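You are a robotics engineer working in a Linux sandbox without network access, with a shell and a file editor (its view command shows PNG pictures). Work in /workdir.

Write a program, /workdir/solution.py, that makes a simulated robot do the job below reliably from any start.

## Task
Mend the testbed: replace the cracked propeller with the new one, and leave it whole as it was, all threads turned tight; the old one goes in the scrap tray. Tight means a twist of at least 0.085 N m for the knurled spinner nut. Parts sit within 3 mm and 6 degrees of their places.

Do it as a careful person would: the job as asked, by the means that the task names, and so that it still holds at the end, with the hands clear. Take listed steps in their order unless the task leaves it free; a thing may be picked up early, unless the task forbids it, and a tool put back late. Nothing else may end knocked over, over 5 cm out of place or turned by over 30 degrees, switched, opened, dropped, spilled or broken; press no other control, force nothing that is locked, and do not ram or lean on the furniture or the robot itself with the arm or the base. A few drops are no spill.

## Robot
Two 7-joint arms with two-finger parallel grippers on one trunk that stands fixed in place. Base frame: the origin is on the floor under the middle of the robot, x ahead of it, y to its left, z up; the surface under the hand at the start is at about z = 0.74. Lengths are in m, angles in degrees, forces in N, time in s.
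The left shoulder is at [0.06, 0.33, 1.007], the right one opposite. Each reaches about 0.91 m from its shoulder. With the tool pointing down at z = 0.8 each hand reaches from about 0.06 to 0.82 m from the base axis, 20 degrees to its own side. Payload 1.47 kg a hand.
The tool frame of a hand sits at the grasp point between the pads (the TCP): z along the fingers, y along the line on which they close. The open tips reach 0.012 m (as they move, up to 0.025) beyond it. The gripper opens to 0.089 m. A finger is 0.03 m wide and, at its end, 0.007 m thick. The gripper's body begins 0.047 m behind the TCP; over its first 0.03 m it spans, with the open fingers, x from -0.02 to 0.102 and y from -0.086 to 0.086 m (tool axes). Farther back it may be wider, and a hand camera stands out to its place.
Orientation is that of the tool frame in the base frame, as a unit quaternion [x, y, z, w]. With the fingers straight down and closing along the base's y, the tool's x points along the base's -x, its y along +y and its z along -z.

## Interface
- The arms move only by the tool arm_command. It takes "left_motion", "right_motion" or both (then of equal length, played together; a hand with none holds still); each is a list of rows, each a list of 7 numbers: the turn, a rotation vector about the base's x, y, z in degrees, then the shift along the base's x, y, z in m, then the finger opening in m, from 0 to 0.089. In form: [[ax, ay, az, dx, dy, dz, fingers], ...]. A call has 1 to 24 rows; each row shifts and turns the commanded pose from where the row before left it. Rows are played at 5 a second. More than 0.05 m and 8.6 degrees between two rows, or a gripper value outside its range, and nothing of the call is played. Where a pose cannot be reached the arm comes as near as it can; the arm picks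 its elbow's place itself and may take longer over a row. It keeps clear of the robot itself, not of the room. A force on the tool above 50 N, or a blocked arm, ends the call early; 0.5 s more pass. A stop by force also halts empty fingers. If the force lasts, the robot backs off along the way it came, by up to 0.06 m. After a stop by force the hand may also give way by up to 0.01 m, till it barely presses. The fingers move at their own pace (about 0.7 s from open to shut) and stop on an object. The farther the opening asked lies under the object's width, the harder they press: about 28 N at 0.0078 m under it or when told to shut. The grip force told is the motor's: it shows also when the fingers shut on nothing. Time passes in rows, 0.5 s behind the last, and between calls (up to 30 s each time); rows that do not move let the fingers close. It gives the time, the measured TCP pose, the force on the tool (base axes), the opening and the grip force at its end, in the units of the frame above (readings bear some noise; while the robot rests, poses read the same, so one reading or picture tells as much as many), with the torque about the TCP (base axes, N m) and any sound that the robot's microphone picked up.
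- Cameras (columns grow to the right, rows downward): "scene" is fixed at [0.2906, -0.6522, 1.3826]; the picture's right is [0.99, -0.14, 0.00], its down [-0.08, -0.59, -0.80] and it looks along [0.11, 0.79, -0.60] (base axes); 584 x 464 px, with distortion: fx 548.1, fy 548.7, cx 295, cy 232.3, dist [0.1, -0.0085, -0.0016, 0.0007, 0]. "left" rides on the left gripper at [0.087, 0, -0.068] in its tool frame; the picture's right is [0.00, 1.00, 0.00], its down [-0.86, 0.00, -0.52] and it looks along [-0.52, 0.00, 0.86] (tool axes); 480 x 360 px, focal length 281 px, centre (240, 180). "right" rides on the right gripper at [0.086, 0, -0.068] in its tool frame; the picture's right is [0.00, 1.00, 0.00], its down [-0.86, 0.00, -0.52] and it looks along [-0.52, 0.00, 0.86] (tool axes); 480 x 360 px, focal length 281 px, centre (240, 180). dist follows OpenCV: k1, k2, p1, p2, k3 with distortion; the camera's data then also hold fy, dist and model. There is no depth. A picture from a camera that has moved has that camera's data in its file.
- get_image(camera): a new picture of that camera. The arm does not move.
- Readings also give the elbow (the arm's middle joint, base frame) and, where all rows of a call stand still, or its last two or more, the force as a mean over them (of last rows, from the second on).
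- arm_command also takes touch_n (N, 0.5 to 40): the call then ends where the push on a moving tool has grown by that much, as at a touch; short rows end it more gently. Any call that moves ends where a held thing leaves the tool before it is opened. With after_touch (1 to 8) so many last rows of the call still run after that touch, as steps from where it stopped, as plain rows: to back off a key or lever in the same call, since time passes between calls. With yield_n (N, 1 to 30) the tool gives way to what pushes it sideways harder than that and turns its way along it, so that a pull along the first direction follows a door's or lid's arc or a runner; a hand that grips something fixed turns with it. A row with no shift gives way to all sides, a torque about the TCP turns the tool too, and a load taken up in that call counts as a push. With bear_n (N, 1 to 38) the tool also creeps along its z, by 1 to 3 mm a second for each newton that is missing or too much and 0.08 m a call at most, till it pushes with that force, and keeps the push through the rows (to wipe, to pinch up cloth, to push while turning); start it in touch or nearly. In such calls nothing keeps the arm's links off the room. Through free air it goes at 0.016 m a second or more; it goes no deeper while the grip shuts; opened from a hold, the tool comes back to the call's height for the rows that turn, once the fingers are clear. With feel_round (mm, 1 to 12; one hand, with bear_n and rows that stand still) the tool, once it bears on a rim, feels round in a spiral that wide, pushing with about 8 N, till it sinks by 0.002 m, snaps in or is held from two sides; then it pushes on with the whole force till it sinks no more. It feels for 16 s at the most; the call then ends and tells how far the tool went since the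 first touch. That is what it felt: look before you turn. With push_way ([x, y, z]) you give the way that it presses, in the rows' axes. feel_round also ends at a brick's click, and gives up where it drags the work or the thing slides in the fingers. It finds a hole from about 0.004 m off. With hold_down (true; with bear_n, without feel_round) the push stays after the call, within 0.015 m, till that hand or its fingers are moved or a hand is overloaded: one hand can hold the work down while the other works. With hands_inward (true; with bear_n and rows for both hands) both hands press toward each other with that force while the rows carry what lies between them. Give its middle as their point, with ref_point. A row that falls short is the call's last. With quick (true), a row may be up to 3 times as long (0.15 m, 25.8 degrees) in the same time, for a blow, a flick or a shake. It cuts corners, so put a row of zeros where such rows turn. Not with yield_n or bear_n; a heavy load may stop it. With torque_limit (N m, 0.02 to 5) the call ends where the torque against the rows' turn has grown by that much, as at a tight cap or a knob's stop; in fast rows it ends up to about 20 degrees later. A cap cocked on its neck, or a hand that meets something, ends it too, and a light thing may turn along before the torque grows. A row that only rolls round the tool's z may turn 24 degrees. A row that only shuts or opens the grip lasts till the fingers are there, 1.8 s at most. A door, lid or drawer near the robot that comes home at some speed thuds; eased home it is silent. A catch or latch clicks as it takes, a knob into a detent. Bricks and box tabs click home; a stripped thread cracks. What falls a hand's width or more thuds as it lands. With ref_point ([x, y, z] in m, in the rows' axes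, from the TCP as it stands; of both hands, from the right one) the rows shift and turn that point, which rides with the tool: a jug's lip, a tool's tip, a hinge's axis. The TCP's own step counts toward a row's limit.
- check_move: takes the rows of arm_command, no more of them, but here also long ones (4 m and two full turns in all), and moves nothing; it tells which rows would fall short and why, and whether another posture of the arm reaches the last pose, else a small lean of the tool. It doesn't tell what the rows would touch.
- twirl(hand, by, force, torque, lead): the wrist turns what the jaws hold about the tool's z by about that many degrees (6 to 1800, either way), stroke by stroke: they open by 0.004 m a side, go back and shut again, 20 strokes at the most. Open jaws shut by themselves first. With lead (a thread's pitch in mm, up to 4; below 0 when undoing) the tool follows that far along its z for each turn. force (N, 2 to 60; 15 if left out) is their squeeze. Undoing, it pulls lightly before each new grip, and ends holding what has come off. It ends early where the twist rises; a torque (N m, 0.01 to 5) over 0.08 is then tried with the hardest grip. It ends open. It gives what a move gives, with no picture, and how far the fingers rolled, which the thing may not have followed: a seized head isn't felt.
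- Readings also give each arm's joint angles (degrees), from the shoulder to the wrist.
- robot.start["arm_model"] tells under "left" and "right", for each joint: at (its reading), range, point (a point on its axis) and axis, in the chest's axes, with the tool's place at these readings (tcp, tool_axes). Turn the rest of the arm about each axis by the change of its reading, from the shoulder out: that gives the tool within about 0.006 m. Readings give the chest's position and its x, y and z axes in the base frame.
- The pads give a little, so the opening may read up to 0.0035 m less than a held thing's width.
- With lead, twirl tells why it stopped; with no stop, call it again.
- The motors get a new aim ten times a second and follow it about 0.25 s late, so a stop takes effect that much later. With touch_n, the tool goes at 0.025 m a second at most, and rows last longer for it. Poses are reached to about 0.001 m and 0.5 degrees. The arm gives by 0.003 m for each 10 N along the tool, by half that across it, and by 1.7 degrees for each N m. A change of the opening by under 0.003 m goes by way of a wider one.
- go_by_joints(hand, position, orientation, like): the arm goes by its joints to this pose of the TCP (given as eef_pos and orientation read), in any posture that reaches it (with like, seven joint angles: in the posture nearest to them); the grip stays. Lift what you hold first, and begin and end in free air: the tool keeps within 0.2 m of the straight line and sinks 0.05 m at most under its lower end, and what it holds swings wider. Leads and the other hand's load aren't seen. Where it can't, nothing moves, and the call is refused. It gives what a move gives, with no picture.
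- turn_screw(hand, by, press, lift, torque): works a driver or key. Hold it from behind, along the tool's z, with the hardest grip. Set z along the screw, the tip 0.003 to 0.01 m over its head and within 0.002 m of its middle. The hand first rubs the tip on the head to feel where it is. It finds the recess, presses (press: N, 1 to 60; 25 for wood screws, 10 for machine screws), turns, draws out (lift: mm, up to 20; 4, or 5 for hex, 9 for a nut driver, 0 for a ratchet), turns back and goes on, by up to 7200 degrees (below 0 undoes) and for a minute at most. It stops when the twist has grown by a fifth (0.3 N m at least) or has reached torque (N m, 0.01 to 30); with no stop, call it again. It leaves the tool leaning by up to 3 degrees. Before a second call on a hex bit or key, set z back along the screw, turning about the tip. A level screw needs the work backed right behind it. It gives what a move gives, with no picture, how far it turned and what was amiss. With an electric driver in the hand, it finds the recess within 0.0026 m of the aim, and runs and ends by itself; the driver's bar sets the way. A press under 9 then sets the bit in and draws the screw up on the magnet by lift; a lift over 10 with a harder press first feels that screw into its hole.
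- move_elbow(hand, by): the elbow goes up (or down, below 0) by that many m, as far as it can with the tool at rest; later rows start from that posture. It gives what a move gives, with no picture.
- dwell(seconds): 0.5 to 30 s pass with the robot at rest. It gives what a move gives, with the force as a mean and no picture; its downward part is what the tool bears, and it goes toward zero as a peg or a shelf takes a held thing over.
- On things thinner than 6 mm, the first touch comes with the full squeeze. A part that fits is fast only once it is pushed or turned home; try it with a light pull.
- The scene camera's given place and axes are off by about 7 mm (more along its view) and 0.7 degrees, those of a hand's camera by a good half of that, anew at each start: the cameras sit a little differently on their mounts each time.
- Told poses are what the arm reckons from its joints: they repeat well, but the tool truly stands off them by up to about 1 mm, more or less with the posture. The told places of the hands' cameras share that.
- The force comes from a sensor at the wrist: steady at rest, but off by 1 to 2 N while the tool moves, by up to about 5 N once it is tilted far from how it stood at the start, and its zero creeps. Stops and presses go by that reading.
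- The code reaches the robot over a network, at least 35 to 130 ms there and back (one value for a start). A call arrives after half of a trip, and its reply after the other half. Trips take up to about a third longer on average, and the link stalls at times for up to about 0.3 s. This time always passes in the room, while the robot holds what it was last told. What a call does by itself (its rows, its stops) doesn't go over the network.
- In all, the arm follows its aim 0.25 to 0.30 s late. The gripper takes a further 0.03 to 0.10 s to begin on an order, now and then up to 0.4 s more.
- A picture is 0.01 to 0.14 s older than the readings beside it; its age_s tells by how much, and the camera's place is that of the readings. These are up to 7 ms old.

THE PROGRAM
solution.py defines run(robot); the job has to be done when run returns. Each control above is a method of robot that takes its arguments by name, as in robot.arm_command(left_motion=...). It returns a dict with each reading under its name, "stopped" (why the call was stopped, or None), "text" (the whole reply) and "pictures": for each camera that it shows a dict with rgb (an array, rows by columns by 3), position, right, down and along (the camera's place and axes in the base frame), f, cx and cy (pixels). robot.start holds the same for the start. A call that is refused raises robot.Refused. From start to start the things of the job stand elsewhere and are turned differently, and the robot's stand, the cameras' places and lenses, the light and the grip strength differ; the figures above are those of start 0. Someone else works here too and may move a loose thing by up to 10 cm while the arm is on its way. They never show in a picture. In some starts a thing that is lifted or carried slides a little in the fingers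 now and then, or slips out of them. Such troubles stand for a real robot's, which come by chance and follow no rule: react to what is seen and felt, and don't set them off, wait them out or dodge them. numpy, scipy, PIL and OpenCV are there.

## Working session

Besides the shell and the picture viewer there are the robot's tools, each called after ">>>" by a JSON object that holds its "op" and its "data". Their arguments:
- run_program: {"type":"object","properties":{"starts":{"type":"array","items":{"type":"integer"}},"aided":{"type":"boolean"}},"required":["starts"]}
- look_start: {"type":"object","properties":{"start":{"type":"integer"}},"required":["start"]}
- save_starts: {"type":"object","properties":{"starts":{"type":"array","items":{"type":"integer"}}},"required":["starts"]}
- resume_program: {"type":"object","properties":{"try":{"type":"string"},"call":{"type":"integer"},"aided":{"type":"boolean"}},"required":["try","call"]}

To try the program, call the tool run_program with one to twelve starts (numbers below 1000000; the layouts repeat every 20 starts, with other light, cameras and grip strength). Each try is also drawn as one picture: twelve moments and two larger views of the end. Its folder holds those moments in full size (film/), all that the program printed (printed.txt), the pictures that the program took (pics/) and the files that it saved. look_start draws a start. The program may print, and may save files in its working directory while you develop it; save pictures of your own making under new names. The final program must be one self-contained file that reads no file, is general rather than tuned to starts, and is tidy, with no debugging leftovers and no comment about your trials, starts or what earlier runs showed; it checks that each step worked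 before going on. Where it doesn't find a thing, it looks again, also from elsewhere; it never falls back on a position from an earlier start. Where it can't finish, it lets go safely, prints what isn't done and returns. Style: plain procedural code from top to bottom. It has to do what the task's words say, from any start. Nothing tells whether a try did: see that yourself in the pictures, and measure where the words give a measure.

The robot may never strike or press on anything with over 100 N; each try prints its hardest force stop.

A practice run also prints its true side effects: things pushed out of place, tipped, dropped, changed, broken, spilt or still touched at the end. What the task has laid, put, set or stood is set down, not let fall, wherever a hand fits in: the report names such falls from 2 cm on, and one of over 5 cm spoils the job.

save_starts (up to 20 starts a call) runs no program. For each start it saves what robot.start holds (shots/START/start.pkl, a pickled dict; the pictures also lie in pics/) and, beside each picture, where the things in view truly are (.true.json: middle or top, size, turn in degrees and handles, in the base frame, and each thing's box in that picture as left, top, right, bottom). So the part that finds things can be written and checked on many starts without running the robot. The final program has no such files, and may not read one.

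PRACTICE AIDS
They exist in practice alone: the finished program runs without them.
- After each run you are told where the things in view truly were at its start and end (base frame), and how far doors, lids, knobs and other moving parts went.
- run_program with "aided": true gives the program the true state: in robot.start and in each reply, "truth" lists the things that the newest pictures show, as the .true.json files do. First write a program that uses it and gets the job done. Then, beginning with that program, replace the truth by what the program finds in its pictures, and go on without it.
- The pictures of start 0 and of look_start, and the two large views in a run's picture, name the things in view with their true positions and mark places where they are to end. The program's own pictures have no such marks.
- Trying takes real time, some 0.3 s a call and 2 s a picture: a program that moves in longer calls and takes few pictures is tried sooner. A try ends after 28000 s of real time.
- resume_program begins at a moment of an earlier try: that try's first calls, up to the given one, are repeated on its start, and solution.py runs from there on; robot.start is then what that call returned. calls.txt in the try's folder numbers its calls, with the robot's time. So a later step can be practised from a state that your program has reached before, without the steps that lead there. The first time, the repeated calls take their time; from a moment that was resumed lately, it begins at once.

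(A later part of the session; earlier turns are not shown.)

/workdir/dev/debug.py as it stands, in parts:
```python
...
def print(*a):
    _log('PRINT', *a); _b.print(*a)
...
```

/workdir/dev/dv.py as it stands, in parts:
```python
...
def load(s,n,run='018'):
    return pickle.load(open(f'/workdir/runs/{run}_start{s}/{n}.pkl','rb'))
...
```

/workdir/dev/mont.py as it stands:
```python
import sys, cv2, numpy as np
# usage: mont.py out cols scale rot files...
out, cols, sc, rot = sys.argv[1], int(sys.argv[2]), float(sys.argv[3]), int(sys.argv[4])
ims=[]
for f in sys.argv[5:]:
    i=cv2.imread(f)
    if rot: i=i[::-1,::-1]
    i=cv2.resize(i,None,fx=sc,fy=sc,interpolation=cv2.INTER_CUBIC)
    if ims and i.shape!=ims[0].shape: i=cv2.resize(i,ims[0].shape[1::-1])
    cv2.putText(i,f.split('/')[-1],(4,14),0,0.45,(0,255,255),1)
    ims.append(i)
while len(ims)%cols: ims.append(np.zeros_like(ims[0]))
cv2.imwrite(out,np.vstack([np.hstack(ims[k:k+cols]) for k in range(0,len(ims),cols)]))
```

```bash
cd /workdir; cut -c1-230 runs/019_start2/out.txt
```

```text
   0.0 #0 withdraw right
   2.0 #1 find_testbed left
   3.9    -> (0.4670 0.0522 0.7400 y0.2 t0.0)
   3.9 #4 calibrate left
  11.1    -> (0.4624 0.0499 0.7400 y-0.0 t0.0) [-1.7 -3.5  3.2  0.5  0.   0.2]
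  11.1 #13 free_spot left  
  14.5    -> (0.4225 0.2549 0.7400 y-0.0 t0.0)
  14.5 #16 pick left guard
  20.8    axis v020 (0.4628 0.0498 0.7400 y0.0 t0.0) q 0.47
  20.8    find v020 guard (0.4628 0.0495 0.7928 y0.1 t0.4) err [-0.2 -0.5  0.8] y0.1 q 0.64 1.7s
  27.9    hand v025 guard d [ 0.  -0.5 -0.1] [-0.  -0.2 -0. ] q 0.52 (0.4633 0.0494 0.7926 y-0.1 t0.2) err [ 0.3 -0.6  0.6] y-0.1
  31.6 #27 set_down left 
  39.3    hand v032 guard d [-0.1  0.1 -0.1] [-0.4 -0.3 -0.2] q 0.47 (0.4229 0.2554 0.7696 y0.1 t0.2) err [0.9 0.4 0.6] y0.1
  44.5    #35 arm_command [0.4222, 0.2548, 0.8296] w 0.024 F [0.3, 0.2, -0.4] ["left joints allow a turn about the tool's z of: [10.0, -340.0]", "stopped in row 8 (left hand): the force on the tool changed by as much as was asked;
  47.5    find v039 guard (0.4220 0.2553 0.7409 y0.0 t0.4) err [-0.   0.3  0.9] y0.0 q 0.60 1.0s
  47.5 #39 free_spot left  
  53.0    -> (0.3218 0.0887 0.7400 y0.0 t0.0)
  53.0 #43 pick left nut
  59.1    axis v047 (0.4628 0.0496 0.7400 y0.0 t0.0) q 0.55
  59.1    find v047 nut (0.4627 0.0495 0.8212 y0.0 t0.0) err [-0.3 -0.5  2.2] y0.0 q 0.63 0.0s
  64.7    hand v052 nut d [-0.   0.   0.1] [ 0. -0. -0.] q 0.35 (0.4625 0.0498 0.8202 y0.0 t0.2) err [-0.5 -0.2  1.2] y0.0
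 139.4    #54 twirl [0.4638, 0.049, 0.8501] w 0.0279 F [-0.2, 0.3, -0.2] ['fingers rolled: -1070.0', 'strokes: 7']
 211.8    #56 twirl [0.4632, 0.0489, 0.8519] w 0.026 F [0.0, 0.4, 0.3] ['fingers rolled: -900.0', 'strokes: 6']
 242.3    #58 twirl [0.4627, 0.05, 0.8577] w 0.0167 F [0.3, 0.2, 0.3] ['fingers rolled: -350.0', 'strokes: 3', 'stopped: it has come off its thread and is still held']
 244.2 #59 set_down left 
 258.4    #65 arm_command [0.3221, 0.0887, 0.7685] w 0.0167 F [0.1, 0.4, 0.5] ["left joints allow a turn about the tool's z of: [40.0, -310.0]", "stopped in row 8 (left hand): the force on the tool changed by as much as was asked;
 261.5    find v069 nut (0.3223 0.0892 0.7400 y0.0 t0.0) err [ 0.3 -0.8  0. ] y0.0 q 0.86 0.0s
 261.5 #69 pick left washer
 269.4    axis v074 (0.4628 0.0495 0.7400 y0.0 t0.0) q 0.52
 269.4    find v074 washer (0.4627 0.0493 0.8126 y0.0 t0.0) err [-0.3 -0.7  1.6] y0.0 q 0.80 0.0s
 274.8    hand v079 washer d [ 0.   0.  -0.1] [ 0. -0.  0.] q 0.76 (0.4627 0.0496 0.8122 y0.1 t0.5) err [-0.3 -0.4  1.2] y0.1
 277.9 #81 set_down left 
 288.1    #87 arm_command [0.4114, 0.0498, 0.7775] w 0.018 F [-0.2, 0.8, 0.4] ["left joints allow a turn about the tool's z of: [80.0, -360.0]", "stopped in row 9 (left hand): the force on the tool changed by as much as was asked;
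 291.1    find v091 washer (0.4123 0.0499 0.7500 y0.0 t0.0) err [ 0.3 -0.1  0. ] y0.0 q 0.97 0.0s
 291.1 #91 withdraw left
 296.1 #93 calibrate right
 304.6    -> (0.4628 0.0509 0.7400 y0.0 t0.0) [ 3.   3.3 -6.6  0.2  0.2 -0.2]
 304.6 #102 search right new propeller
 308.3    find v105 new propeller (0.3954 -0.1618 0.7520 y-105.5 t0.1) err [-0.6  1.2 -0. ] y0.5 q 0.86 0.9s
 320.3    find v110 new propeller (0.3955 -0.1631 0.7513 y-105.8 t0.3) err [-0.5 -0.1 -0.7] y0.2 q 0.85 0.4s
 320.3 #110 search right scrap tray
 327.7    find v114 scrap tray (0.4981 -0.1792 0.7397 y-90.3 t1.1) err [ 0.1  0.8 -0.3] y-0.3 q 0.81 0.3s
 334.8    find v118 scrap tray (0.4983 -0.1790 0.7400 y-90.0 t0.3) err [ 0.3  1.  -0. ] y0.0 q 0.97 0.2s
 342.2    axis v123 (0.4630 0.0505 0.7400 y0.1 t0.0) q 0.56
 342.2    find v123 cracked propeller (0.4629 0.0502 0.8027 y-89.9 t0.5) err [-0.1  0.2  0.7] y0.1 q 0.82 0.4s
 342.2 #123 pick right cracked propeller
 345.3    axis v126 (0.4631 0.0506 0.7400 y0.1 t0.0) q 0.52
 345.3    find v126 cracked propeller (0.4630 0.0504 0.8027 y-90.0 t0.7) err [0.  0.4 0.7] y0.0 q 0.84 0.4s
 351.1    hand v131 cracked propeller d [-0.1 -0.1 -0.2] [-0.2  0.2  0.1] q 0.79 (0.4628 0.0503 0.8025 y-90.0 t1.0) err [-0.2  0.3  0.5] y-0.0
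 358.4    find v137 scrap tray (0.4980 -0.1788 0.7398 y-90.0 t0.3) err [-0.   1.2 -0.2] y0.0 q 0.78 0.1s
 358.4 #137 set_down right 
 365.2    hand v141 cracked propeller d [-0.   0.1 -0.1] [-0.5 -0.2  0.1] q 0.67 (0.4984 -0.1791 0.7731 y-90.0 t0.7) err [ 0.4 -0.1  1.1] y-0.0
 370.2    #144 arm_command [0.4988, -0.1784, 0.771] w 0.0143 F [0.0, 0.3, -0.3] ["right joints allow a turn about the tool's z of: [290.0, -140.0]", "stopped in row 9 (right hand): the force on the tool changed by as much as was a
 371.2 #145 in_tray right cracked propeller
 377.5    find v150 scrap tray (0.4982 -0.1791 0.7397 y-90.0 t0.4) err [ 0.2  0.9 -0.3] y0.0 q 0.79 0.2s
 386.1    find v155 cracked propeller (0.4987 -0.1790 0.7442 y-89.8 t0.2) err [ 0.7 -0.   0.2] y0.2 q 0.79 0.4s
 386.1    -> True
 386.1 #155 insert right new propeller
 386.1 #155 pick right new propeller
 396.5    find v160 new propeller (0.3956 -0.1631 0.7513 y-105.8 t0.4) err [-0.4 -0.1 -0.7] y0.2 q 0.82 0.4s
 402.3    hand v165 new propeller d [-0.2  0.1 -1.5] [-0.2  0.  -0.1] q 0.73 (0.3954 -0.1633 0.7516 y-105.8 t0.4) err [-0.6 -0.3 -0.4] y0.2
 410.1    axis v171 (0.4632 0.0506 0.7400 y0.1 t0.0) q 0.53
 410.1    hand v171 new propeller d [-0.3  0.2 -1.3] [-0.3  0.4 -0.3] q 0.68 (0.4633 0.0498 0.8443 y-89.4 t0.6) err [ 0.3 -0.2  0.3] y0.6
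 413.7    axis v175 (0.4631 0.0505 0.7400 y0.1 t0.0) q 0.50
 413.7    hand v175 new propeller d [-0.2 -0.   0.2] [-0.3 -0.1  0. ] q 0.68 (0.4629 0.0501 0.8311 y-89.9 t0.4) err [-0.1  0.1  1.1] y0.1
 416.6    #177 arm_command [0.4638, 0.0518, 0.8513] w 0.0143 F [-0.7, 0.0, 0.0] ["right joints allow a turn about the tool's z of: [260.0, -130.0]", "stopped in row 6 (right hand): the force on the tool changed by as much as was a
 422.3    #178 arm_command [0.4637, 0.0502, 0.8273] w 0.0143 F [-0.1, -0.2, 0.2] ["right joints allow a turn about the tool's z of: [260.0, -160.0]", 'the right tool went since the first touch: [-0.0005, -0.0021, -0.024]', 'stoppe
 423.6 #179 sits right new propeller
 425.6    axis v182 (0.4631 0.0506 0.7400 y0.1 t0.0) q 0.51
 425.6    find v182 new propeller (0.4635 0.0499 0.8025 y-90.2 t0.9) err [ 0.5 -0.1  0.5] y-0.2 q 0.84 0.4s
 425.6    -> True
 425.6 #182 withdraw right
 430.7 #184 insert left washer
 430.7 #184 pick left washer
 440.9    find v189 washer (0.4122 0.0498 0.7500 y0.0 t0.0) err [ 0.2 -0.2  0. ] y0.0 q 0.97 0.0s
 446.5    hand v194 washer d [ 0. -0.  0.] [ 0. -0.  0.] q 0.92 (0.4128 0.0498 0.7503 y0.0 t0.1) err [ 0.8 -0.2  0.3] y0.0
 453.5    axis v200 (0.4627 0.0497 0.7400 y-0.0 t0.0) q 0.50
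 453.5    hand v200 washer d [ 0.   0.  -0.7] [0. 0. 0.] q 0.64 (0.4632 0.0507 0.8442 y-0.0 t0.1) err [ 1.2 -0.3  1.2] y-0.0
 456.9    axis v204 (0.4625 0.0496 0.7400 y0.0 t0.0) q 0.46
 456.9    hand v204 washer d [ 0.  -0.  -0.7] [-0.  0.  0.] q 0.64 (0.4626 0.0498 0.8316 y0.0 t0.1) err [ 0.6 -0.2  0.6] y0.0
 459.5    #206 arm_command [0.4624, 0.0497, 0.853] w 0.018 F [0.8, 0.5, 0.3] ["left joints allow a turn about the tool's z of: [30.0, -360.0]", "stopped in row 5 (left hand): the force on the tool changed by as much as was asked; 
 467.6    #207 arm_command [0.4642, 0.0486, 0.838] w 0.018 F [-0.4, 1.1, 1.5] ["left joints allow a turn about the tool's z of: [30.0, -360.0]", 'the left tool went since the first touch: [0.0009, -0.0006, 0.0]', 'stopped in row 2
 468.6 #208 sits left washer
 470.6    axis v211 (0.4627 0.0496 0.7400 y0.0 t0.0) q 0.52
 470.6    find v211 washer (0.4626 0.0491 0.8127 y0.0 t0.0) err [-0.4 -0.9  1.7] y0.0 q 0.79 0.0s
 470.6    -> True
 470.6 #211 screw_on left
 470.6 #211 insert left nut
 470.6 #211 pick left nut
 480.4    find v216 nut (0.3369 0.1480 0.7400 y0.0 t0.0) err [0.9 0.  0. ] y0.0 q 0.75 0.1s
 490.4    find v221 nut (0.3370 0.1476 0.7400 y0.0 t0.0) err [ 1.  -0.4  0. ] y0.0 q 0.87 0.0s
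 496.0    hand v226 nut d [-0.   0.  -0.5] [0. 0. 0.] q 0.68 (0.3370 0.1474 0.7403 y-0.1 t0.2) err [ 1.  -0.6  0.3] y-0.1
 503.3    axis v232 (0.4629 0.0497 0.7400 y0.0 t0.0) q 0.50
 503.3    hand v232 nut d [-0.   0.  -0.1] [-0.  0.  0.] q 0.21 (0.4628 0.0498 0.8432 y-0.1 t0.2) err [ 0.8 -0.2  0.2] y-0.1
 506.6    axis v236 (0.4626 0.0497 0.7400 y0.0 t0.0) q 0.46
 506.6    hand v236 nut d [ 0.   0.  -0.1] [-0.  0. -0.] q 0.22 (0.4627 0.0498 0.8310 y-0.0 t0.3) err [ 0.7 -0.2 -0. ] y-0.0
 509.4    #238 arm_command [0.4624, 0.0494, 0.8524] w 0.0167 F [1.2, -0.1, -2.0] ["left joints allow a turn about the tool's z of: [30.0, -360.0]", "stopped in row 6 (left hand): the force on the tool changed by as much as was ask
 515.5    #239 arm_command [0.4624, 0.0493, 0.8522] w 0.0167 F [-0.3, 1.2, -0.4] ["left joints allow a turn about the tool's z of: [30.0, -360.0]", 'the left tool went since the first touch: [0.0, -0.0001, -0.0002]', 'stopped in r
 541.5    #240 twirl [0.4642, 0.0494, 0.8514] w 0.026 F [0.1, 0.4, 0.3] ['fingers rolled: 360.0', 'strokes: 3']
 544.9    axis v244 (0.4627 0.0497 0.7400 y-0.0 t0.0) q 0.56
 544.9    find v244 nut (0.4627 0.0497 0.8249 y-0.0 t0.0) err [-0.3 -0.3  1.9] y-0.0 q 0.70 0.0s
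 618.6    #248 twirl [0.463, 0.0494, 0.8468] w 0.026 F [0.0, 0.1, 0.2] ['fingers rolled: 1100.0', 'strokes: 7']
 675.0    #250 twirl [0.4639, 0.0503, 0.8478] w 0.026 F [0.2, 0.2, -0.1] ['fingers rolled: 675.0', 'strokes: 6', 'stopped: the twist at the wrist rose to the torque asked for']
 676.4 #251 sits left nut
 682.7    axis v256 (0.4628 0.0497 0.7400 y-0.0 t0.0) q 0.56
 682.7    find v256 nut (0.4626 0.0496 0.8206 y-0.0 t0.0) err [-0.4 -0.4  1.6] y-0.0 q 0.71 0.0s
 682.7    -> True
 682.7 #256 insert left guard
 682.7 #256 pick left guard
 690.1    find v261 guard (0.4226 0.2551 0.7409 y-0.1 t0.2) err [0.6 0.1 0.9] y-0.1 q 0.60 1.1s
 696.6    hand v266 guard d [ 0.3  0.5 -0.1] [-0.2  0.1 -0. ] q 0.47 (0.4222 0.2551 0.7406 y0.1 t0.3) err [0.2 0.1 0.6] y0.1
 704.8    axis v272 (0.4628 0.0499 0.7400 y-0.0 t0.0) q 0.47
 704.8    hand v272 guard d [-0.  -0.  -0.1] [0.  0.1 0. ] q 0.51 (0.4628 0.0501 0.8436 y0.0 t0.2) err [-0.2  0.1  0.6] y0.0
 709.6    axis v276 (0.4628 0.0497 0.7400 y-0.0 t0.0) q 0.41
 709.6    hand v276 guard d [ 0.  0. -0.] [ 0. -0.  0.] q 0.53 (0.4625 0.0500 0.8083 y0.0 t0.2) err [-0.5  0.   1.3] y0.0
 715.3    #279 arm_command [0.4628, 0.0498, 0.8816] w 0.024 F [-0.3, 0.9, 0.8] ["left joints allow a turn about the tool's z of: [70.0, -320.0]", "stopped in row 14 (left hand): the force on the tool changed by as much as was aske
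 716.3 #280 sits left guard
 718.3    axis v283 (0.4625 0.0497 0.7400 y-0.0 t0.0) q 0.47
 718.3    find v283 guard (0.4625 0.0496 0.7927 y0.0 t0.4) err [-0.5 -0.4  0.7] y0.0 q 0.65 2.1s
 718.3    -> True
 718.3 #283 withdraw left
 724.2 PRINT The testbed is mended.
```

```bash
cd /workdir; echo ---0; grep -n "" runs/019_start0/out.txt | sed -n '/pick left washer/,$p' | tail -n +25 | cut -c1-230 | head -50; echo ---4; sed -n '/pick left nut/,$p' runs/019_start4/out.txt | cut -c1-230 | head -50; echo ---17; sed -n '/calibrate right/,$p' runs/019_start17/out.txt | cut -c1-230 | head
```

```text
---0
52: 363.4    hand v141 cracked propeller d [-0.3  0.1  0.2] [-0.1 -0.1  0. ] q 0.68 (0.4983 -0.1296 0.7730 y-89.6 t0.1) err [ 0.3 -0.6  1. ] y0.4
53: 368.4    #144 arm_command [0.4985, -0.1285, 0.771] w 0.0144 F [0.0, 0.5, 0.0] ["right joints allow a turn about the tool's z of: [280.0, -150.0]", "stopped in row 8 (right hand): the force on the tool changed by as much as was
54: 369.5 #145 in_tray right cracked propeller
55: 376.1    find v150 scrap tray (0.4980 -0.1289 0.7399 y-89.9 t0.4) err [-0.   1.1 -0.1] y0.1 q 0.83 0.2s
56: 384.9    find v155 cracked propeller (0.4986 -0.1290 0.7440 y-89.7 t0.1) err [0.6 0.  0. ] y0.3 q 0.84 0.4s
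57: 384.9    -> True
58: 384.9 #155 insert right new propeller
59: 384.9 #155 pick right new propeller
60: 395.8    find v160 new propeller (0.3552 -0.1161 0.7516 y-57.1 t0.3) err [ 0.2 -0.1 -0.4] y-0.1 q 0.87 0.5s
61: 401.8    hand v165 new propeller d [-0.1 -0.8 -1.2] [-0.1  0.2 -0.2] q 0.75 (0.3550 -0.1161 0.7519 y-57.1 t0.6) err [-0.  -0.1 -0.1] y-0.1
62: 409.9    axis v171 (0.4632 0.1004 0.7400 y0.1 t0.0) q 0.54
63: 409.9    hand v171 new propeller d [ 0.   0.1 -1. ] [-0.3  0.3 -0.2] q 0.74 (0.4629 0.1002 0.8437 y-89.5 t0.3) err [-0.1 -0.8  0.7] y0.5
64: 413.5    axis v175 (0.4631 0.1007 0.7400 y0.1 t0.0) q 0.49
65: 413.5    hand v175 new propeller d [ 0.   0.  -0.1] [-0.1  0.1 -0. ] q 0.75 (0.4629 0.1003 0.8311 y-90.0 t0.2) err [-0.1 -0.7  0.1] y0.0
66: 420.7    #178 arm_command [0.4633, 0.1005, 0.8275] w 0.0144 F [0.3, 0.1, 0.4] ["right joints allow a turn about the tool's z of: [250.0, -160.0]", "stopped in row 22 (right hand): the force on the tool changed by as much as wa
67: 421.8 #179 sits right new propeller
68: 424.0    axis v182 (0.4632 0.1005 0.7400 y0.2 t0.0) q 0.51
69: 424.0    find v182 new propeller (0.4630 0.1005 0.8022 y-90.0 t0.4) err [ 0.  -0.5  0.2] y-0.0 q 0.89 0.4s
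70: 424.0    -> True
71: 424.0 #182 withdraw right
72: 429.5 #184 insert left washer
73: 429.5 #184 pick left washer
74: 441.1    find v189 washer None q 0.00 0.1s
75: 441.1 #189 search left washer
76: 445.9    find v193 washer (0.4412 0.0566 0.7500 y0.0 t0.0) err [ 0.2 -0.4  0. ] y0.0 q 0.90 0.5s
77: 457.1    find v198 washer (0.4413 0.0566 0.7500 y0.0 t0.0) err [ 0.3 -0.4  0. ] y0.0 q 0.92 0.0s
78: 461.0    #201 arm_command [0.4412, 0.0561, 0.7934] w 0.032 F [0.3, -0.2, 0.0] ["left joints allow a turn about the tool's z of: [30.0, -360.0]", "stopped in row 4 (left hand): the force on the tool changed by as much as was as
79: 463.1    hand v204 washer d [-0.   0.   6.3] [-0.  0.  0.] q 0.14 (0.4412 0.0559 0.7621 y-0.2 t0.1) err [ 0.2 -1.1 12.1] y-0.2
80: 463.1 PRINT Mishap: the washer is not between the fingers
81: 463.1 #204 recover left
82: 468.1 #207 insert left washer
83: 468.1 #207 pick left washer
84: 471.6    find v211 washer (0.4412 0.0563 0.7500 y0.0 t0.0) err [ 0.2 -0.7  0. ] y0.0 q 0.93 0.0s
85: 476.3    #214 arm_command [0.4411, 0.0562, 0.7836] w 0.0316 F [-0.2, -1.1, 0.4] ["left joints allow a turn about the tool's z of: [30.0, -360.0]", "stopped in row 7 (left hand): the force on the tool changed by as much as was 
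86: 478.4    hand v217 washer d [0.  0.  8.5] [ 0. -0. -0.] q 0.84 (0.4409 0.0563 0.7502 y0.3 t0.4) err [-0.1 -0.7  0.2] y0.3
87: 478.4 PRINT Mishap: the washer is not between the fingers
88: 478.4 #217 recover left
89: 483.3 #220 insert left washer
90: 483.3 #220 pick left washer
91: 485.9    find v223 washer (0.4414 0.0566 0.7500 y0.0 t0.0) err [ 0.4 -0.4  0. ] y0.0 q 0.92 0.0s
92: 489.6    #226 arm_command [0.441, 0.0559, 0.793] w 0.0324 F [-0.2, -0.4, 1.1] ["left joints allow a turn about the tool's z of: [30.0, -360.0]", "stopped in row 4 (left hand): the force on the tool changed by as much as was as
93: 491.6    hand v229 washer d [0.  0.  6.1] [ 0. -0. -0.] q 0.12 (0.4410 0.0566 0.7624 y0.1 t0.2) err [-0.  -0.4 12.4] y0.1
94: 491.6 PRINT Mishap: the washer is not between the fingers
95: 491.6 #229 recover left
96: 496.6 #232 insert left washer
97: 496.6 #232 pick left washer
98: 500.0    find v236 washer (0.4412 0.0564 0.7500 y0.0 t0.0) err [ 0.2 -0.6  0. ] y0.0 q 0.92 0.0s
99: 504.4    #239 arm_command [0.4414, 0.0557, 0.7839] w 0.032 F [-0.3, -0.5, 1.1] ["left joints allow a turn about the tool's z of: [30.0, -360.0]", "stopped in row 7 (left hand): the force on the tool changed by as much as was a
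100: 506.4    hand v242 washer d [0.  0.  7.8] [ 0. -0.  0.] q 0.86 (0.4406 0.0562 0.7506 y0.1 t0.1) err [-0.4 -0.8  0.6] y0.1
101: 506.4 PRINT Mishap: the washer is not between the fingers
---4
  54.1 #43 pick left nut
  59.7    axis v047 (0.4125 0.0505 0.7400 y-0.0 t0.0) q 0.50
  59.7    find v047 nut (0.4125 0.0504 0.8201 y-0.0 t0.0) err [-0.5  0.4  1.1] y-0.0 q 0.60 0.0s
  65.0    hand v052 nut d [0.  0.  0.7] [-0.  0.  0.] q 0.29 (0.4123 0.0500 0.8186 y0.2 t0.2) err [-0.7  0.  -0.4] y0.2
 129.9    #54 twirl [0.4127, 0.0509, 0.8494] w 0.0281 F [0.1, -0.2, -0.1] ['fingers rolled: -1030.0', 'strokes: 6']
 200.7    #56 twirl [0.4129, 0.0508, 0.8508] w 0.0261 F [0.2, 0.1, 0.0] ['fingers rolled: -880.0', 'strokes: 6']
 231.3    #58 twirl [0.4131, 0.0508, 0.8573] w 0.0168 F [0.0, 0.1, -0.6] ['fingers rolled: -360.0', 'strokes: 3', 'stopped: it has come off its thread and is still held']
 233.1 #59 set_down left 
 238.9    #61 arm_command [0.2716, 0.0894, 0.8822] w 0.0076 F [0.1, 0.0, -0.3] ["left joints allow a turn about the tool's z of: [40.0, -350.0]", 'stopped in row 4 (left hand): the held thing left the tool; the commanded pose is n
 238.9 PRINT Mishap: the nut has slipped out
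 238.9 #61 recover left
 243.1 #64 pick left nut
 249.6    find v068 nut None q 0.00 0.1s
 249.6 #68 search left nut
 254.3    find v072 nut (0.2631 0.0186 0.7400 y0.0 t0.0) err [0.1 1.6 3. ] y0.0 q 0.57 0.2s
 263.8    find v077 nut None q 0.00 0.1s
 263.8 #77 search left nut
 268.6    find v081 nut (0.2636 0.0220 0.7400 y0.0 t0.0) err [0.6 5.  3. ] y0.0 q 0.62 0.2s
 277.9    find v086 nut None q 0.00 0.1s
 277.9 #86 search left nut
 282.5    find v090 nut (0.2639 0.0220 0.7400 y0.0 t0.0) err [0.9 5.  3. ] y0.0 q 0.66 0.2s
 291.8    find v095 nut None q 0.00 0.1s
 291.8 #95 search left nut
 296.4    find v099 nut (0.2637 0.0219 0.7400 y0.0 t0.0) err [0.7 4.9 3. ] y0.0 q 0.62 0.2s
 305.7    find v104 nut None q 0.00 0.1s
 305.7 #104 search left nut
 310.4    find v108 nut (0.2640 0.0221 0.7400 y0.0 t0.0) err [1.  5.1 3. ] y0.0 q 0.66 0.2s
 310.4 PRINT Mishap: the nut could not be made out
 310.4 #108 recover left
 314.7 #111 pick left nut
 323.8    find v116 nut None q 0.00 0.1s
 323.8 #116 search left nut
 328.4    find v120 nut (0.2639 0.0217 0.7400 y0.0 t0.0) err [0.9 4.7 3. ] y0.0 q 0.66 0.2s
 337.7    find v125 nut None q 0.00 0.1s
 337.7 #125 search left nut
 342.3    find v129 nut (0.2637 0.0219 0.7400 y0.0 t0.0) err [0.7 4.9 3. ] y0.0 q 0.63 0.2s
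 351.6    find v134 nut None q 0.00 0.1s
 351.6 #134 search left nut
 356.2    find v138 nut (0.2641 0.0216 0.7400 y0.0 t0.0) err [1.1 4.6 3. ] y0.0 q 0.60 0.2s
 365.5    find v143 nut None q 0.00 0.1s
 365.5 #143 search left nut
 370.3    find v147 nut (0.2639 0.0217 0.7400 y0.0 t0.0) err [0.9 4.7 3. ] y0.0 q 0.66 0.2s
 379.6    find v152 nut None q 0.00 0.1s
 379.6 #152 search left nut
 384.2    find v156 nut (0.2637 0.0219 0.7400 y0.0 t0.0) err [0.7 4.9 3. ] y0.0 q 0.65 0.2s
 384.2 PRINT Mishap: the nut could not be made out
 384.2 #156 recover left
 388.6 #159 pick left nut
 397.7    find v164 nut None q 0.00 0.1s
 397.7 #164 search left nut
---17
 290.1 #92 calibrate right
 299.6    -> (0.5129 0.1511 0.7400 y0.0 t0.0) [ 2.4 -3.1  0.6  0.2  0.2 -0.4]
 299.6 #101 search right new propeller
 303.4    find v104 new propeller None q 0.00 0.8s
 305.9 PRINT Mishap: the right hand did not get there: out of reach
 305.9 #105 recover right
 309.6 PRINT Mishap: the right hand did not get there: out of reach
 309.6 #108 recover right
 313.3 PRINT Mishap: the right hand did not get there: out of reach
 313.3 #111 recover right
```

```bash
cd /workdir; A=runs/019_start0; B=runs/019_start4; C=runs/019_start17; python3 dev/mont.py /tmp/m1.png 3 1.3 1 $A/v189.png $A/v198.png $A/v204.png $B/v068.png $B/v072.png $B/v077.png $B/v086.png $C/v104.png $A/v193.png; grep -n "#61" $B/out.txt; python3 - <<'E'
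import pickle
d=pickle.load(open('/workdir/runs/019_start4/v086.pkl','rb')); print(d['truth']['knurled spinner nut'])
d=pickle.load(open('/workdir/runs/019_start4/v068.pkl','rb')); print(d['truth']['knurled spinner nut'])
E
```

```text
26: 238.9    #61 arm_command [0.2716, 0.0894, 0.8822] w 0.0076 F [0.1, 0.0, -0.3] ["left joints allow a turn about the tool's z of: [40.0, -350.0]", 'stopped in row 4 (left hand): the held thing left the tool; the commanded pose is now the measured one']
28: 238.9 #61 recover left
{'name': 'knurled spinner nut', 'centre': [0.263, 0.017, 0.749], 'size': [0.018, 0.018, 0.022], 'yaw': -5.0, 'tilt': 89, 'foot_top_z': [0.737, 0.761]}
{'name': 'knurled spinner nut', 'centre': [0.263, 0.017, 0.749], 'size': [0.018, 0.018, 0.022], 'yaw': -5.0, 'tilt': 89, 'foot_top_z': [0.737, 0.761]}
```

View /tmp/m1.png

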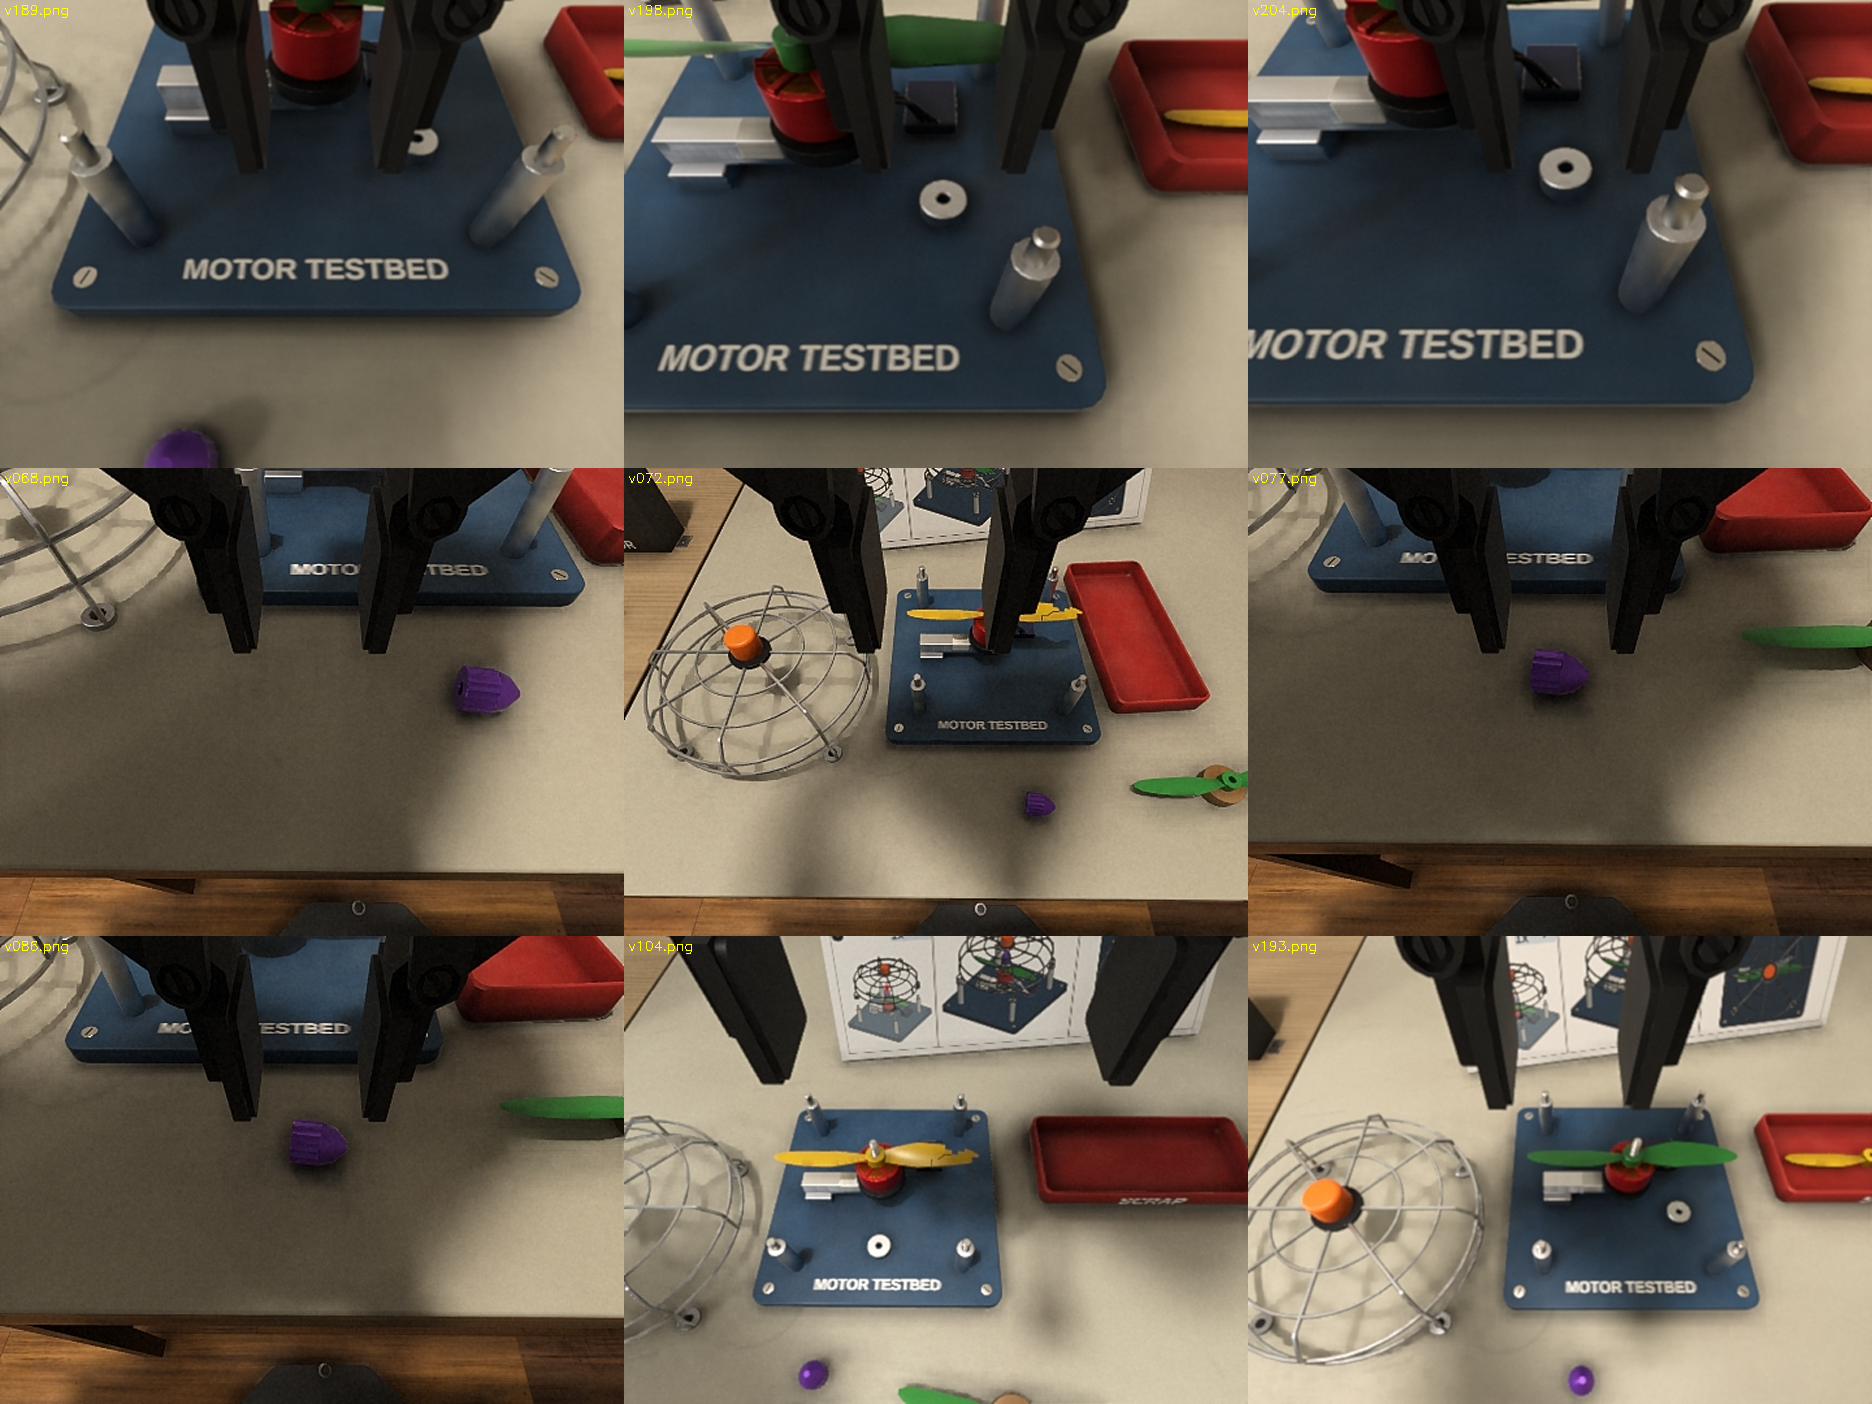

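```bash
cd /workdir; python3 - <<'E'
import pickle,numpy as np
from scipy.spatial.transform import Rotation as R
st=pickle.load(open('shots/0/start.pkl','rb'))
for h in ('left','right'):
    m=st['arm_model'][h]; print(h,[(j['at'],j['range']) for j in m['joints']] if 'joints' in m else m)
D=R.from_quat([0,1,0,0])
for s in (3,7,18):
    L=pickle.load(open(f'runs/018_start{s}/log.pkl','rb')); seen=set()
    for name,kw,r,tag in L:
        if name!='arm_command' or tag in seen: continue
        seen.add(tag); h='left' if 'left_motion' in kw else 'right'
        if not tag or not tag.endswith(('above','survey','tray','over')): continue
        p=r[h+'_eef_pos']; yaw=(R.from_quat(r[h+'_orientation'])*D.inv()).as_euler('zyx',degrees=True)[0]
        sh=np.array([.06,.33 if h=='left' else -.33]); az=np.degrees(np.arctan2(*(np.array(p[:2])-sh)[::-1]))
        print(s,tag,h,p,'yaw %.0f az %.0f'%(yaw,az),r[h+'_joint angles'],[l for l in r['text'].split('\n') if 'allow' in l][0][-16:])
E
grep -n "" runs/019_start17/calls.txt | sed -n 100,108p
```

```text
left {'at': [62.57, -33.68, -24.45, 121.47, -13.24, 89.75, -138.09], 'range': [[-175.0, 175.0], [-116.0, 118.0], [-175.0, 175.0], [-3.0, 181.0], [-175.0, 175.0], [-95.0, 178.0], [-175.0, 175.0]], 'point': [[0.06, 0.33, 0.0], [0.06, 0.33, 0.0], [-0.0149, 0.4742, 0.2438], [0.0228, 0.4489, 0.2703], [0.2898, 0.2332, 0.3444], [0.2898, 0.2332, 0.3444], [0.3464, 0.1824, 0.2475]], 'axis': [[0.0, 0.0, -1.0], [0.8875, 0.4607, 0.0], [0.2555, -0.4922, -0.8322], [0.6493, 0.7251, -0.2295], [-0.7443, 0.6678, 0.0039], [0.6678, 0.7443, -0.0004], [-0.0001, 0.0006, 1.0]], 'slides': [False, False, False, False, False, False, False], 'tcp': [0.3464, 0.1823, 0.0977], 'tool_axes': [[-1.0, -0.0002, -0.0001], [-0.0002, 1.0, -0.0006], [0.0001, -0.0006, -1.0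]]}
right {'at': [55.64, -18.53, -16.94, 109.47, -5.3, 88.34, -140.29], 'range': [[-175.0, 175.0], [-116.0, 118.0], [-175.0, 175.0], [-3.0, 181.0], [-175.0, 175.0], [-95.0, 178.0], [-175.0, 175.0]], 'point': [[0.06, -0.33, 0.0], [0.06, -0.33, 0.0], [0.0075, -0.4069, 0.2778], [0.047, -0.3762, 0.2938], [0.3167, -0.1616, 0.3608], [0.3167, -0.1616, 0.3608], [0.3752, -0.1131, 0.2638]], 'axis': [[0.0, 0.0, 1.0], [-0.8255, 0.5643, 0.0], [-0.1793, -0.2623, 0.9482], [-0.6338, 0.7679, 0.0926], [0.7692, 0.6384, -0.0295], [-0.6387, 0.7695, 0.0003], [-0.0005, -0.0001, -1.0]], 'slides': [False, False, False, False, False, False, False], 'tcp': [0.3751, -0.1131, 0.114], 'tool_axes': [[-1.0, 0.0004, 0.0005], [0.0004, 1.0, -0.0001], [-0.0005, -0.0001, -1.0]]}
3 r_survey right [0.33, -0.36, 1.0489] yaw 0 az -6 [25.4, -45.4, -21.5, 137.9, -15.0, 85.6, -169.0] : [360.0, -80.0]
3 l_survey left [0.3329, 0.3997, 0.8498] yaw 0 az 14 [46.4, -53.4, -63.0, 159.3, -52.3, 64.6, -154.0] : [30.0, -360.0]
3 guard_above left [0.4131, 0.1998, 0.911] yaw 0 az -20 [80.1, -25.5, -56.6, 140.1, -25.2, 57.3, -139.5] : [60.0, -330.0]
3 nut_above left [0.4132, 0.1997, 0.8773] yaw 0 az -20 [86.0, -23.4, -64.4, 142.7, -27.4, 51.3, -138.5] : [60.0, -330.0]
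3 washer_above left [0.4128, 0.1995, 0.8674] yaw 0 az -20 [89.6, -24.3, -68.4, 143.3, -29.9, 50.1, -136.7] : [60.0, -330.0]
3 r_tray right [0.4472, -0.0298, 0.9692] yaw -90 az 38 [26.7, 3.8, 11.4, 112.2, -0.9, 63.9, -51.5]  [220.0, -120.0]
3 old_above right [0.4124, 0.1997, 0.8578] yaw -90 az 56 [44.8, 39.5, 16.0, 80.5, -11.5, 61.6, -27.3]  [220.0, -160.0]
3 old_over right [0.4475, -0.0296, 0.7796] yaw -90 az 38 [24.5, 21.6, 13.3, 123.6, -8.3, 35.8, -46.3]  [270.0, -160.0]
3 new_above right [0.3257, -0.0008, 0.8077] yaw -102 az 51 [29.3, 7.7, 21.6, 137.9, -4.7, 35.4, -23.5]  [200.0, -190.0]
3 new_over right [0.4119, 0.2012, 0.8579] yaw -90 az 56 [40.5, 40.7, 22.2, 80.1, -16.0, 62.2, -24.9]  [220.0, -160.0]
3 washer2_above left [0.3608, 0.2, 0.8065] yaw 0 az -23 [89.1, -22.2, -70.5, 155.3, -35.4, 38.1, -130.6] : [60.0, -330.0]
3 washer_over left [0.4125, 0.1992, 0.8575] yaw 0 az -20 [91.5, -23.1, -70.8, 144.0, -29.9, 48.2, -136.7] : [60.0, -330.0]
3 nut2_above left [0.2788, 0.2409, 0.7976] yaw 0 az -22 [64.7, -39.8, -55.6, 171.8, -48.6, 44.9, -124.7] : [60.0, -350.0]
3 nut_over left [0.4127, 0.1995, 0.8576] yaw 0 az -20 [90.7, -22.5, -70.2, 144.1, -29.2, 47.7, -137.4] : [60.0, -330.0]
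3 guard2_above left [0.3724, 0.4055, 0.8591] yaw 0 az 14 [46.1, -36.6, -60.6, 153.2, -39.8, 54.1, -162.8] : [30.0, -360.0]
3 guard_over left [0.4121, 0.1997, 0.8976] yaw 0 az -20 [63.8, -17.4, -42.4, 142.4, -14.9, 51.4, -147.8] : [60.0, -330.0]
7 r_survey right [0.3303, -0.36, 1.0496] yaw 0 az -6 [49.4, -55.0, -34.5, 136.4, -27.5, 92.8, -153.7] : [360.0, -80.0]
7 l_survey left [0.3327, 0.2004, 0.8499] yaw 0 az -25 [35.6, -22.4, -10.8, 159.8, -6.1, 42.5, -149.9] : [70.0, -360.0]
7 guard_above left [0.413, 0.0003, 0.9116] yaw 0 az -43 [43.8, 5.9, -0.8, 119.4, 0.1, 54.6, -137.0] : [40.0, -310.0]
7 nut_above left [0.4128, 0.0, 0.8768] yaw 0 az -43 [43.9, 8.8, -0.9, 121.9, 0.2, 49.2, -137.1] : [40.0, -320.0]
7 washer_above left [0.4127, -0.0004, 0.8676] yaw 0 az -43 [-19.3, 23.1, 66.5, 121.0, -26.8, 52.7, -117.4] : [80.0, -310.0]
7 r_tray right [0.4046, -0.2189, 0.9696] yaw -90 az 18 [39.6, -22.3, -19.7, 137.2, -7.9, 64.0, -65.3]  [300.0, -160.0]
7 old_above right [0.4133, -0.0, 0.8584] yaw -90 az 43 [49.1, 10.7, -6.2, 122.9, 1.3, 46.5, -47.9]  [230.0, -130.0]
7 old_over right [0.4052, -0.2194, 0.7796] yaw -99 az 18 [38.1, 2.3, -20.1, 151.2, 2.0, 26.6, -65.0]  [240.0, -110.0]
7 new_above right [0.2575, -0.2083, 0.8089] yaw -98 az 32 [38.6, -32.2, -9.5, 174.9, -8.2, 37.5, -45.0]  [240.0, -170.0]
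7 new_over right [0.4131, -0.0004, 0.8574] yaw -90 az 43 [46.7, 10.9, -3.8, 122.8, 1.2, 46.5, -47.9]  [230.0, -130.0]
7 washer2_above left [0.3602, 0.0002, 0.8064] yaw 0 az -48 [-14.6, 23.7, 62.4, 131.6, -32.3, 41.7, -108.8] : [80.0, -300.0]
7 washer_over left [0.4125, 0.0, 0.8574] yaw 0 az -43 [-18.0, 23.8, 64.8, 121.8, -27.8, 51.2, -116.7] : [80.0, -310.0]
7 nut2_above left [0.2766, 0.0401, 0.7981] yaw 0 az -53 [-48.3, 6.3, 99.9, 150.5, -11.9, 31.3, -118.0] : [90.0, -300.0]
7 nut_over left [0.413, 0.0001, 0.8573] yaw -0 az -43 [-78.2, -21.9, 118.0, 122.0, 25.5, 50.1, -155.4] : [30.0, -360.0]
7 guard2_above left [0.3728, 0.2058, 0.8593] yaw -0 az -22 [-96.2, 32.5, 117.5, 150.5, -37.1, 52.4, -129.8] : [60.0, -330.0]
7 guard_over left [0.4133, -0.0011, 0.8979] yaw -0 az -43 [-76.8, -15.4, 116.7, 119.6, 16.8, 54.6, -149.4] : [30.0, -360.0]
18 r_survey right [0.3302, -0.3598, 1.0497] yaw 0 az -6 [43.3, -51.8, -31.6, 136.8, -24.2, 90.4, -157.9] : [360.0, -80.0]
18 l_survey left [0.4833, 0.2993, 0.8508] yaw 0 az -4 [102.8, -11.5, -98.2, 135.5, -16.3, 44.1, -163.7] : [40.0, -350.0]
18 guard_above left [0.563, 0.1004, 0.9117] yaw 0 az -25 [152.5, -35.1, -115.7, 100.2, -34.1, 67.1, -133.1] : [50.0, -320.0]
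18 nut_above left [0.5629, 0.1003, 0.8763] yaw 0 az -25 [154.2, -36.9, -119.1, 102.8, -36.1, 62.6, -131.8] : [50.0, -320.0]
18 washer_above left [0.5632, 0.0999, 0.8681] yaw 0 az -25 [144.8, -68.4, -90.9, 100.0, -68.8, 85.5, -116.2] : [60.0, -320.0]
18 r_tray right [0.5974, -0.1299, 0.9693] yaw -90 az 20 [44.2, 22.2, -29.0, 90.6, 11.3, 70.1, -76.9]  [280.0, -100.0]
18 old_above right [0.5626, 0.1012, 0.8579] yaw -90 az 41 [54.5, 46.9, -22.2, 69.5, 17.6, 67.1, -58.2]  [250.0, -130.0]
18 old_over right [0.5971, -0.1287, 0.7803] yaw -90 az 21 [41.6, 36.3, -24.0, 102.3, 19.8, 45.6, -82.3]  [280.0, -140.0]
18 new_above right [0.4535, -0.135, 0.8085] yaw -121 az 26 [57.8, 11.2, -31.3, 134.4, 10.1, 36.7, -40.5]  [250.0, -140.0]
18 new_over right [0.5626, 0.101, 0.8577] yaw -90 az 41 [53.5, 46.4, -20.4, 69.9, 16.0, 66.5, -57.6]  [250.0, -130.0]
18 washer2_above left [0.5107, 0.1013, 0.8072] yaw 0 az -27 [139.4, -70.9, -94.1, 113.9, -73.8, 78.7, -108.9] : [60.0, -310.0]
18 washer_over left [0.5626, 0.0992, 0.8586] yaw 0 az -25 [144.8, -68.4, -92.2, 100.6, -69.0, 84.1, -116.0] : [60.0, -310.0]
18 nut2_above left [0.4295, 0.1406, 0.7968] yaw 0 az -27 [125.1, -69.2, -90.7, 133.4, -74.8, 75.4, -103.6] : [70.0, -310.0]
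18 nut_over left [0.5628, 0.0993, 0.857] yaw 0 az -25 [144.9, -67.9, -92.8, 100.6, -68.6, 83.5, -116.2] : [60.0, -310.0]
18 guard2_above left [0.5228, 0.3061, 0.8587] yaw 0 az -3 [107.1, -63.7, -86.9, 121.6, -65.6, 79.1, -132.8] : [40.0, -340.0]
18 guard_over left [0.5627, 0.0994, 0.8971] yaw 0 az -25 [145.1, -58.1, -95.0, 98.9, -58.7, 81.2, -119.8] : [60.0, -320.0]
100:100 299.6 s dwell
101:101 299.7 s get_image
102:102 302.2 s arm_command
103:103 303.4 s dwell
104:104 303.5 s get_image
105:105 305.9 s arm_command
106:106 307.6 s dwell
107:107 308.4 s arm_command
108:108 309.6 s arm_command
```

```bash
cd /workdir; cat > solution.py <<'E'
import numpy as np
def run(robot):
    r=robot.dwell(seconds=0.5); print(r['text'])
    p=np.array(r['right_eef_pos']); d=np.array([0.313,0.1,0.97])-p
    print(robot.check_move(right_motion=[[0,0,0,*d,0.089]])['text'])
    r=robot.arm_command(right_motion=[[0,0,0,*(d/4),0.089]]*4); print(r['text'])
    print(robot.check_move(left_motion=[[0,0,90,0,0.05,0,0.089]])['text'])
E
```

```text
(no output)
```

>>> {"op": "resume_program", "data": {"try": "019_start17", "call": 104}}

```text
start 17: the program ran to its end; ended at 307 s after 4 calls; force stops 0; side effects: none; picture: runs/020_start17/film.png
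truly, at the start (base frame, m): new propeller middle [0.346, 0.055, 0.756], turned -103.0 degrees; thick washer middle [0.513, 0.15, 0.815], turned -90.0 degrees; wire guard middle [0.513, 0.15, 0.833], turned -90.0 degrees; knurled spinner nut middle [0.513, 0.15, 0.83], turned -90.0 degrees; cracked propeller middle [0.513, 0.15, 0.806], turned -90.0 degrees; scrap top [0.548, -0.08, 0.744], turned -90.0 degrees; propeller block middle [0.346, 0.055, 0.748], turned -103.0 degrees; scrap tray middle [0.548, -0.08, 0.751], turned -90.0 degrees; motor carton middle [0.438, -0.29, 0.75], turned -84.0 degrees
truly, at the end (base frame, m): new propeller middle [0.346, 0.055, 0.756], turned -103.0 degrees; thick washer middle [0.461, 0.151, 0.754], turned -90.0 degrees; wire guard middle [0.474, 0.356, 0.781], turned -90.0 degrees; knurled spinner nut middle [0.373, 0.189, 0.751], turned 67.0 degrees; cracked propeller middle [0.513, 0.15, 0.806], turned -90.0 degrees; scrap top [0.548, -0.08, 0.744], turned -90.0 degrees; propeller block middle [0.346, 0.055, 0.748], turned -103.0 degrees; scrap tray middle [0.548, -0.08, 0.751], turned -90.0 degrees; blue plug middle [0.465, 0.587, 0.746], turned -180.0 degrees; green plug middle [0.41, 0.62, 0.746], turned -180.0 degrees; yellow plug middle [0.575, 0.57, 0.746], turned -180.0 degrees; red plug middle [0.52, 0.632, 0.746], turned -180.0 degrees
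truly, parts that move: teal mailer left front ear turns from 90 (shut) to 0 (open) degrees: -0 at the start, -0 to -0 on the way, -0 at the end; teal mailer left inner wall turns from 90 (shut) to 0 (open) degrees: -0 at the start, -0 to -0 on the way, -0 at the end; teal mailer left wall top turns from 90 (shut) to 0 (open) degrees: -0 at the start, -0 to -0 on the way, -0 at the end; teal mailer left outer wall turns from 90 (shut) to 0 (open) degrees: -0 at the start, -0 to -0 on the way, -0 at the end; teal mailer left back ear turns from 90 (shut) to 0 (open) degrees: 0 at the start, 0 to 0 on the way, 0 at the end; teal mailer back wall turns from 90 (shut) to 0 (open) degrees: -0 at the start, -0 to -0 on the way, -0 at the end; teal mailer left lid wing turns from 90 (shut) to 0 (open) degrees: 0 at the start, 0 to 0 on the way, 0 at the end
clock: 304.7
left_eef_pos: [0.3299, 0.3694, 1.0497]
left_orientation: [-0.001, 1.0, 0.001, 0.0]
left_ft_force: [-0.1, -0.4, -0.6]
left_mean force: [-0.02, -0.45, -0.45]
left_ft_torque: [0.08, -0.01, 0.0]
left_grip_width: 0.032
left_grasp_force: 0.0
left_joint angles: [122.1, 51.6, -148.3, 136.7, 24.2, 90.3, 143.3]
left_elbow: [-0.0241, 0.144, 1.2239]
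right_eef_pos: [0.453, 0.1018, 0.9704]
right_orientation: [0.0, 1.0, 0.002, 0.002]
right_ft_force: [0.2, -0.4, -0.3]
right_mean force: [0.25, -0.29, -0.34]
right_ft_torque: [0.07, 0.04, 0.0]
right_grip_width: 0.0888
right_grasp_force: 0.0
right_joint angles: [49.8, 21.9, -2.6, 87.8, 1.1, 70.1, -133.0]
right_elbow: [0.1642, -0.2111, 1.2591]
chest position: [0.0001, -0.0, 1.007]
chest axes: [[1.0, 0.0, 0.0], [0.0, 1.0, 0.0], [0.0, 0.0, 1.0]]
every row is in reach
clock: 306.4
left_eef_pos: [0.3299, 0.3694, 1.0497]
left_orientation: [-0.001, 1.0, 0.001, 0.0]
left_ft_force: [0.0, -0.3, -0.6]
left_ft_torque: [0.06, 0.0, 0.0]
left_grip_width: 0.032
left_grasp_force: 0.0
left_joint angles: [122.1, 51.6, -148.3, 136.7, 24.2, 90.3, 143.3]
left_elbow: [-0.0241, 0.144, 1.2239]
right_eef_pos: [0.3121, 0.0997, 0.9698]
right_orientation: [0.0, 1.0, 0.002, 0.002]
right_ft_force: [0.0, 0.0, -0.3]
right_ft_torque: [0.01, 0.01, 0.01]
right_grip_width: 0.0888
right_grasp_force: 0.1
right_joint angles: [56.4, 5.2, 3.4, 110.4, -0.4, 64.1, -120.1]
right_elbow: [0.1011, -0.2628, 1.2938]
right joints allow a turn about the tool's z of: [290.0, -50.0]
chest position: [0.0001, 0.0001, 1.007]
chest axes: [[1.0, 0.0, 0.0], [0.0, 1.0, -0.0001], [0.0, 0.0001, 1.0]]
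left hand would fall short: row 1 (row 1: the arm would meet the other arm; short by 0.018 m and 33.0 degrees; another posture of the arm reaches the last pose)
```

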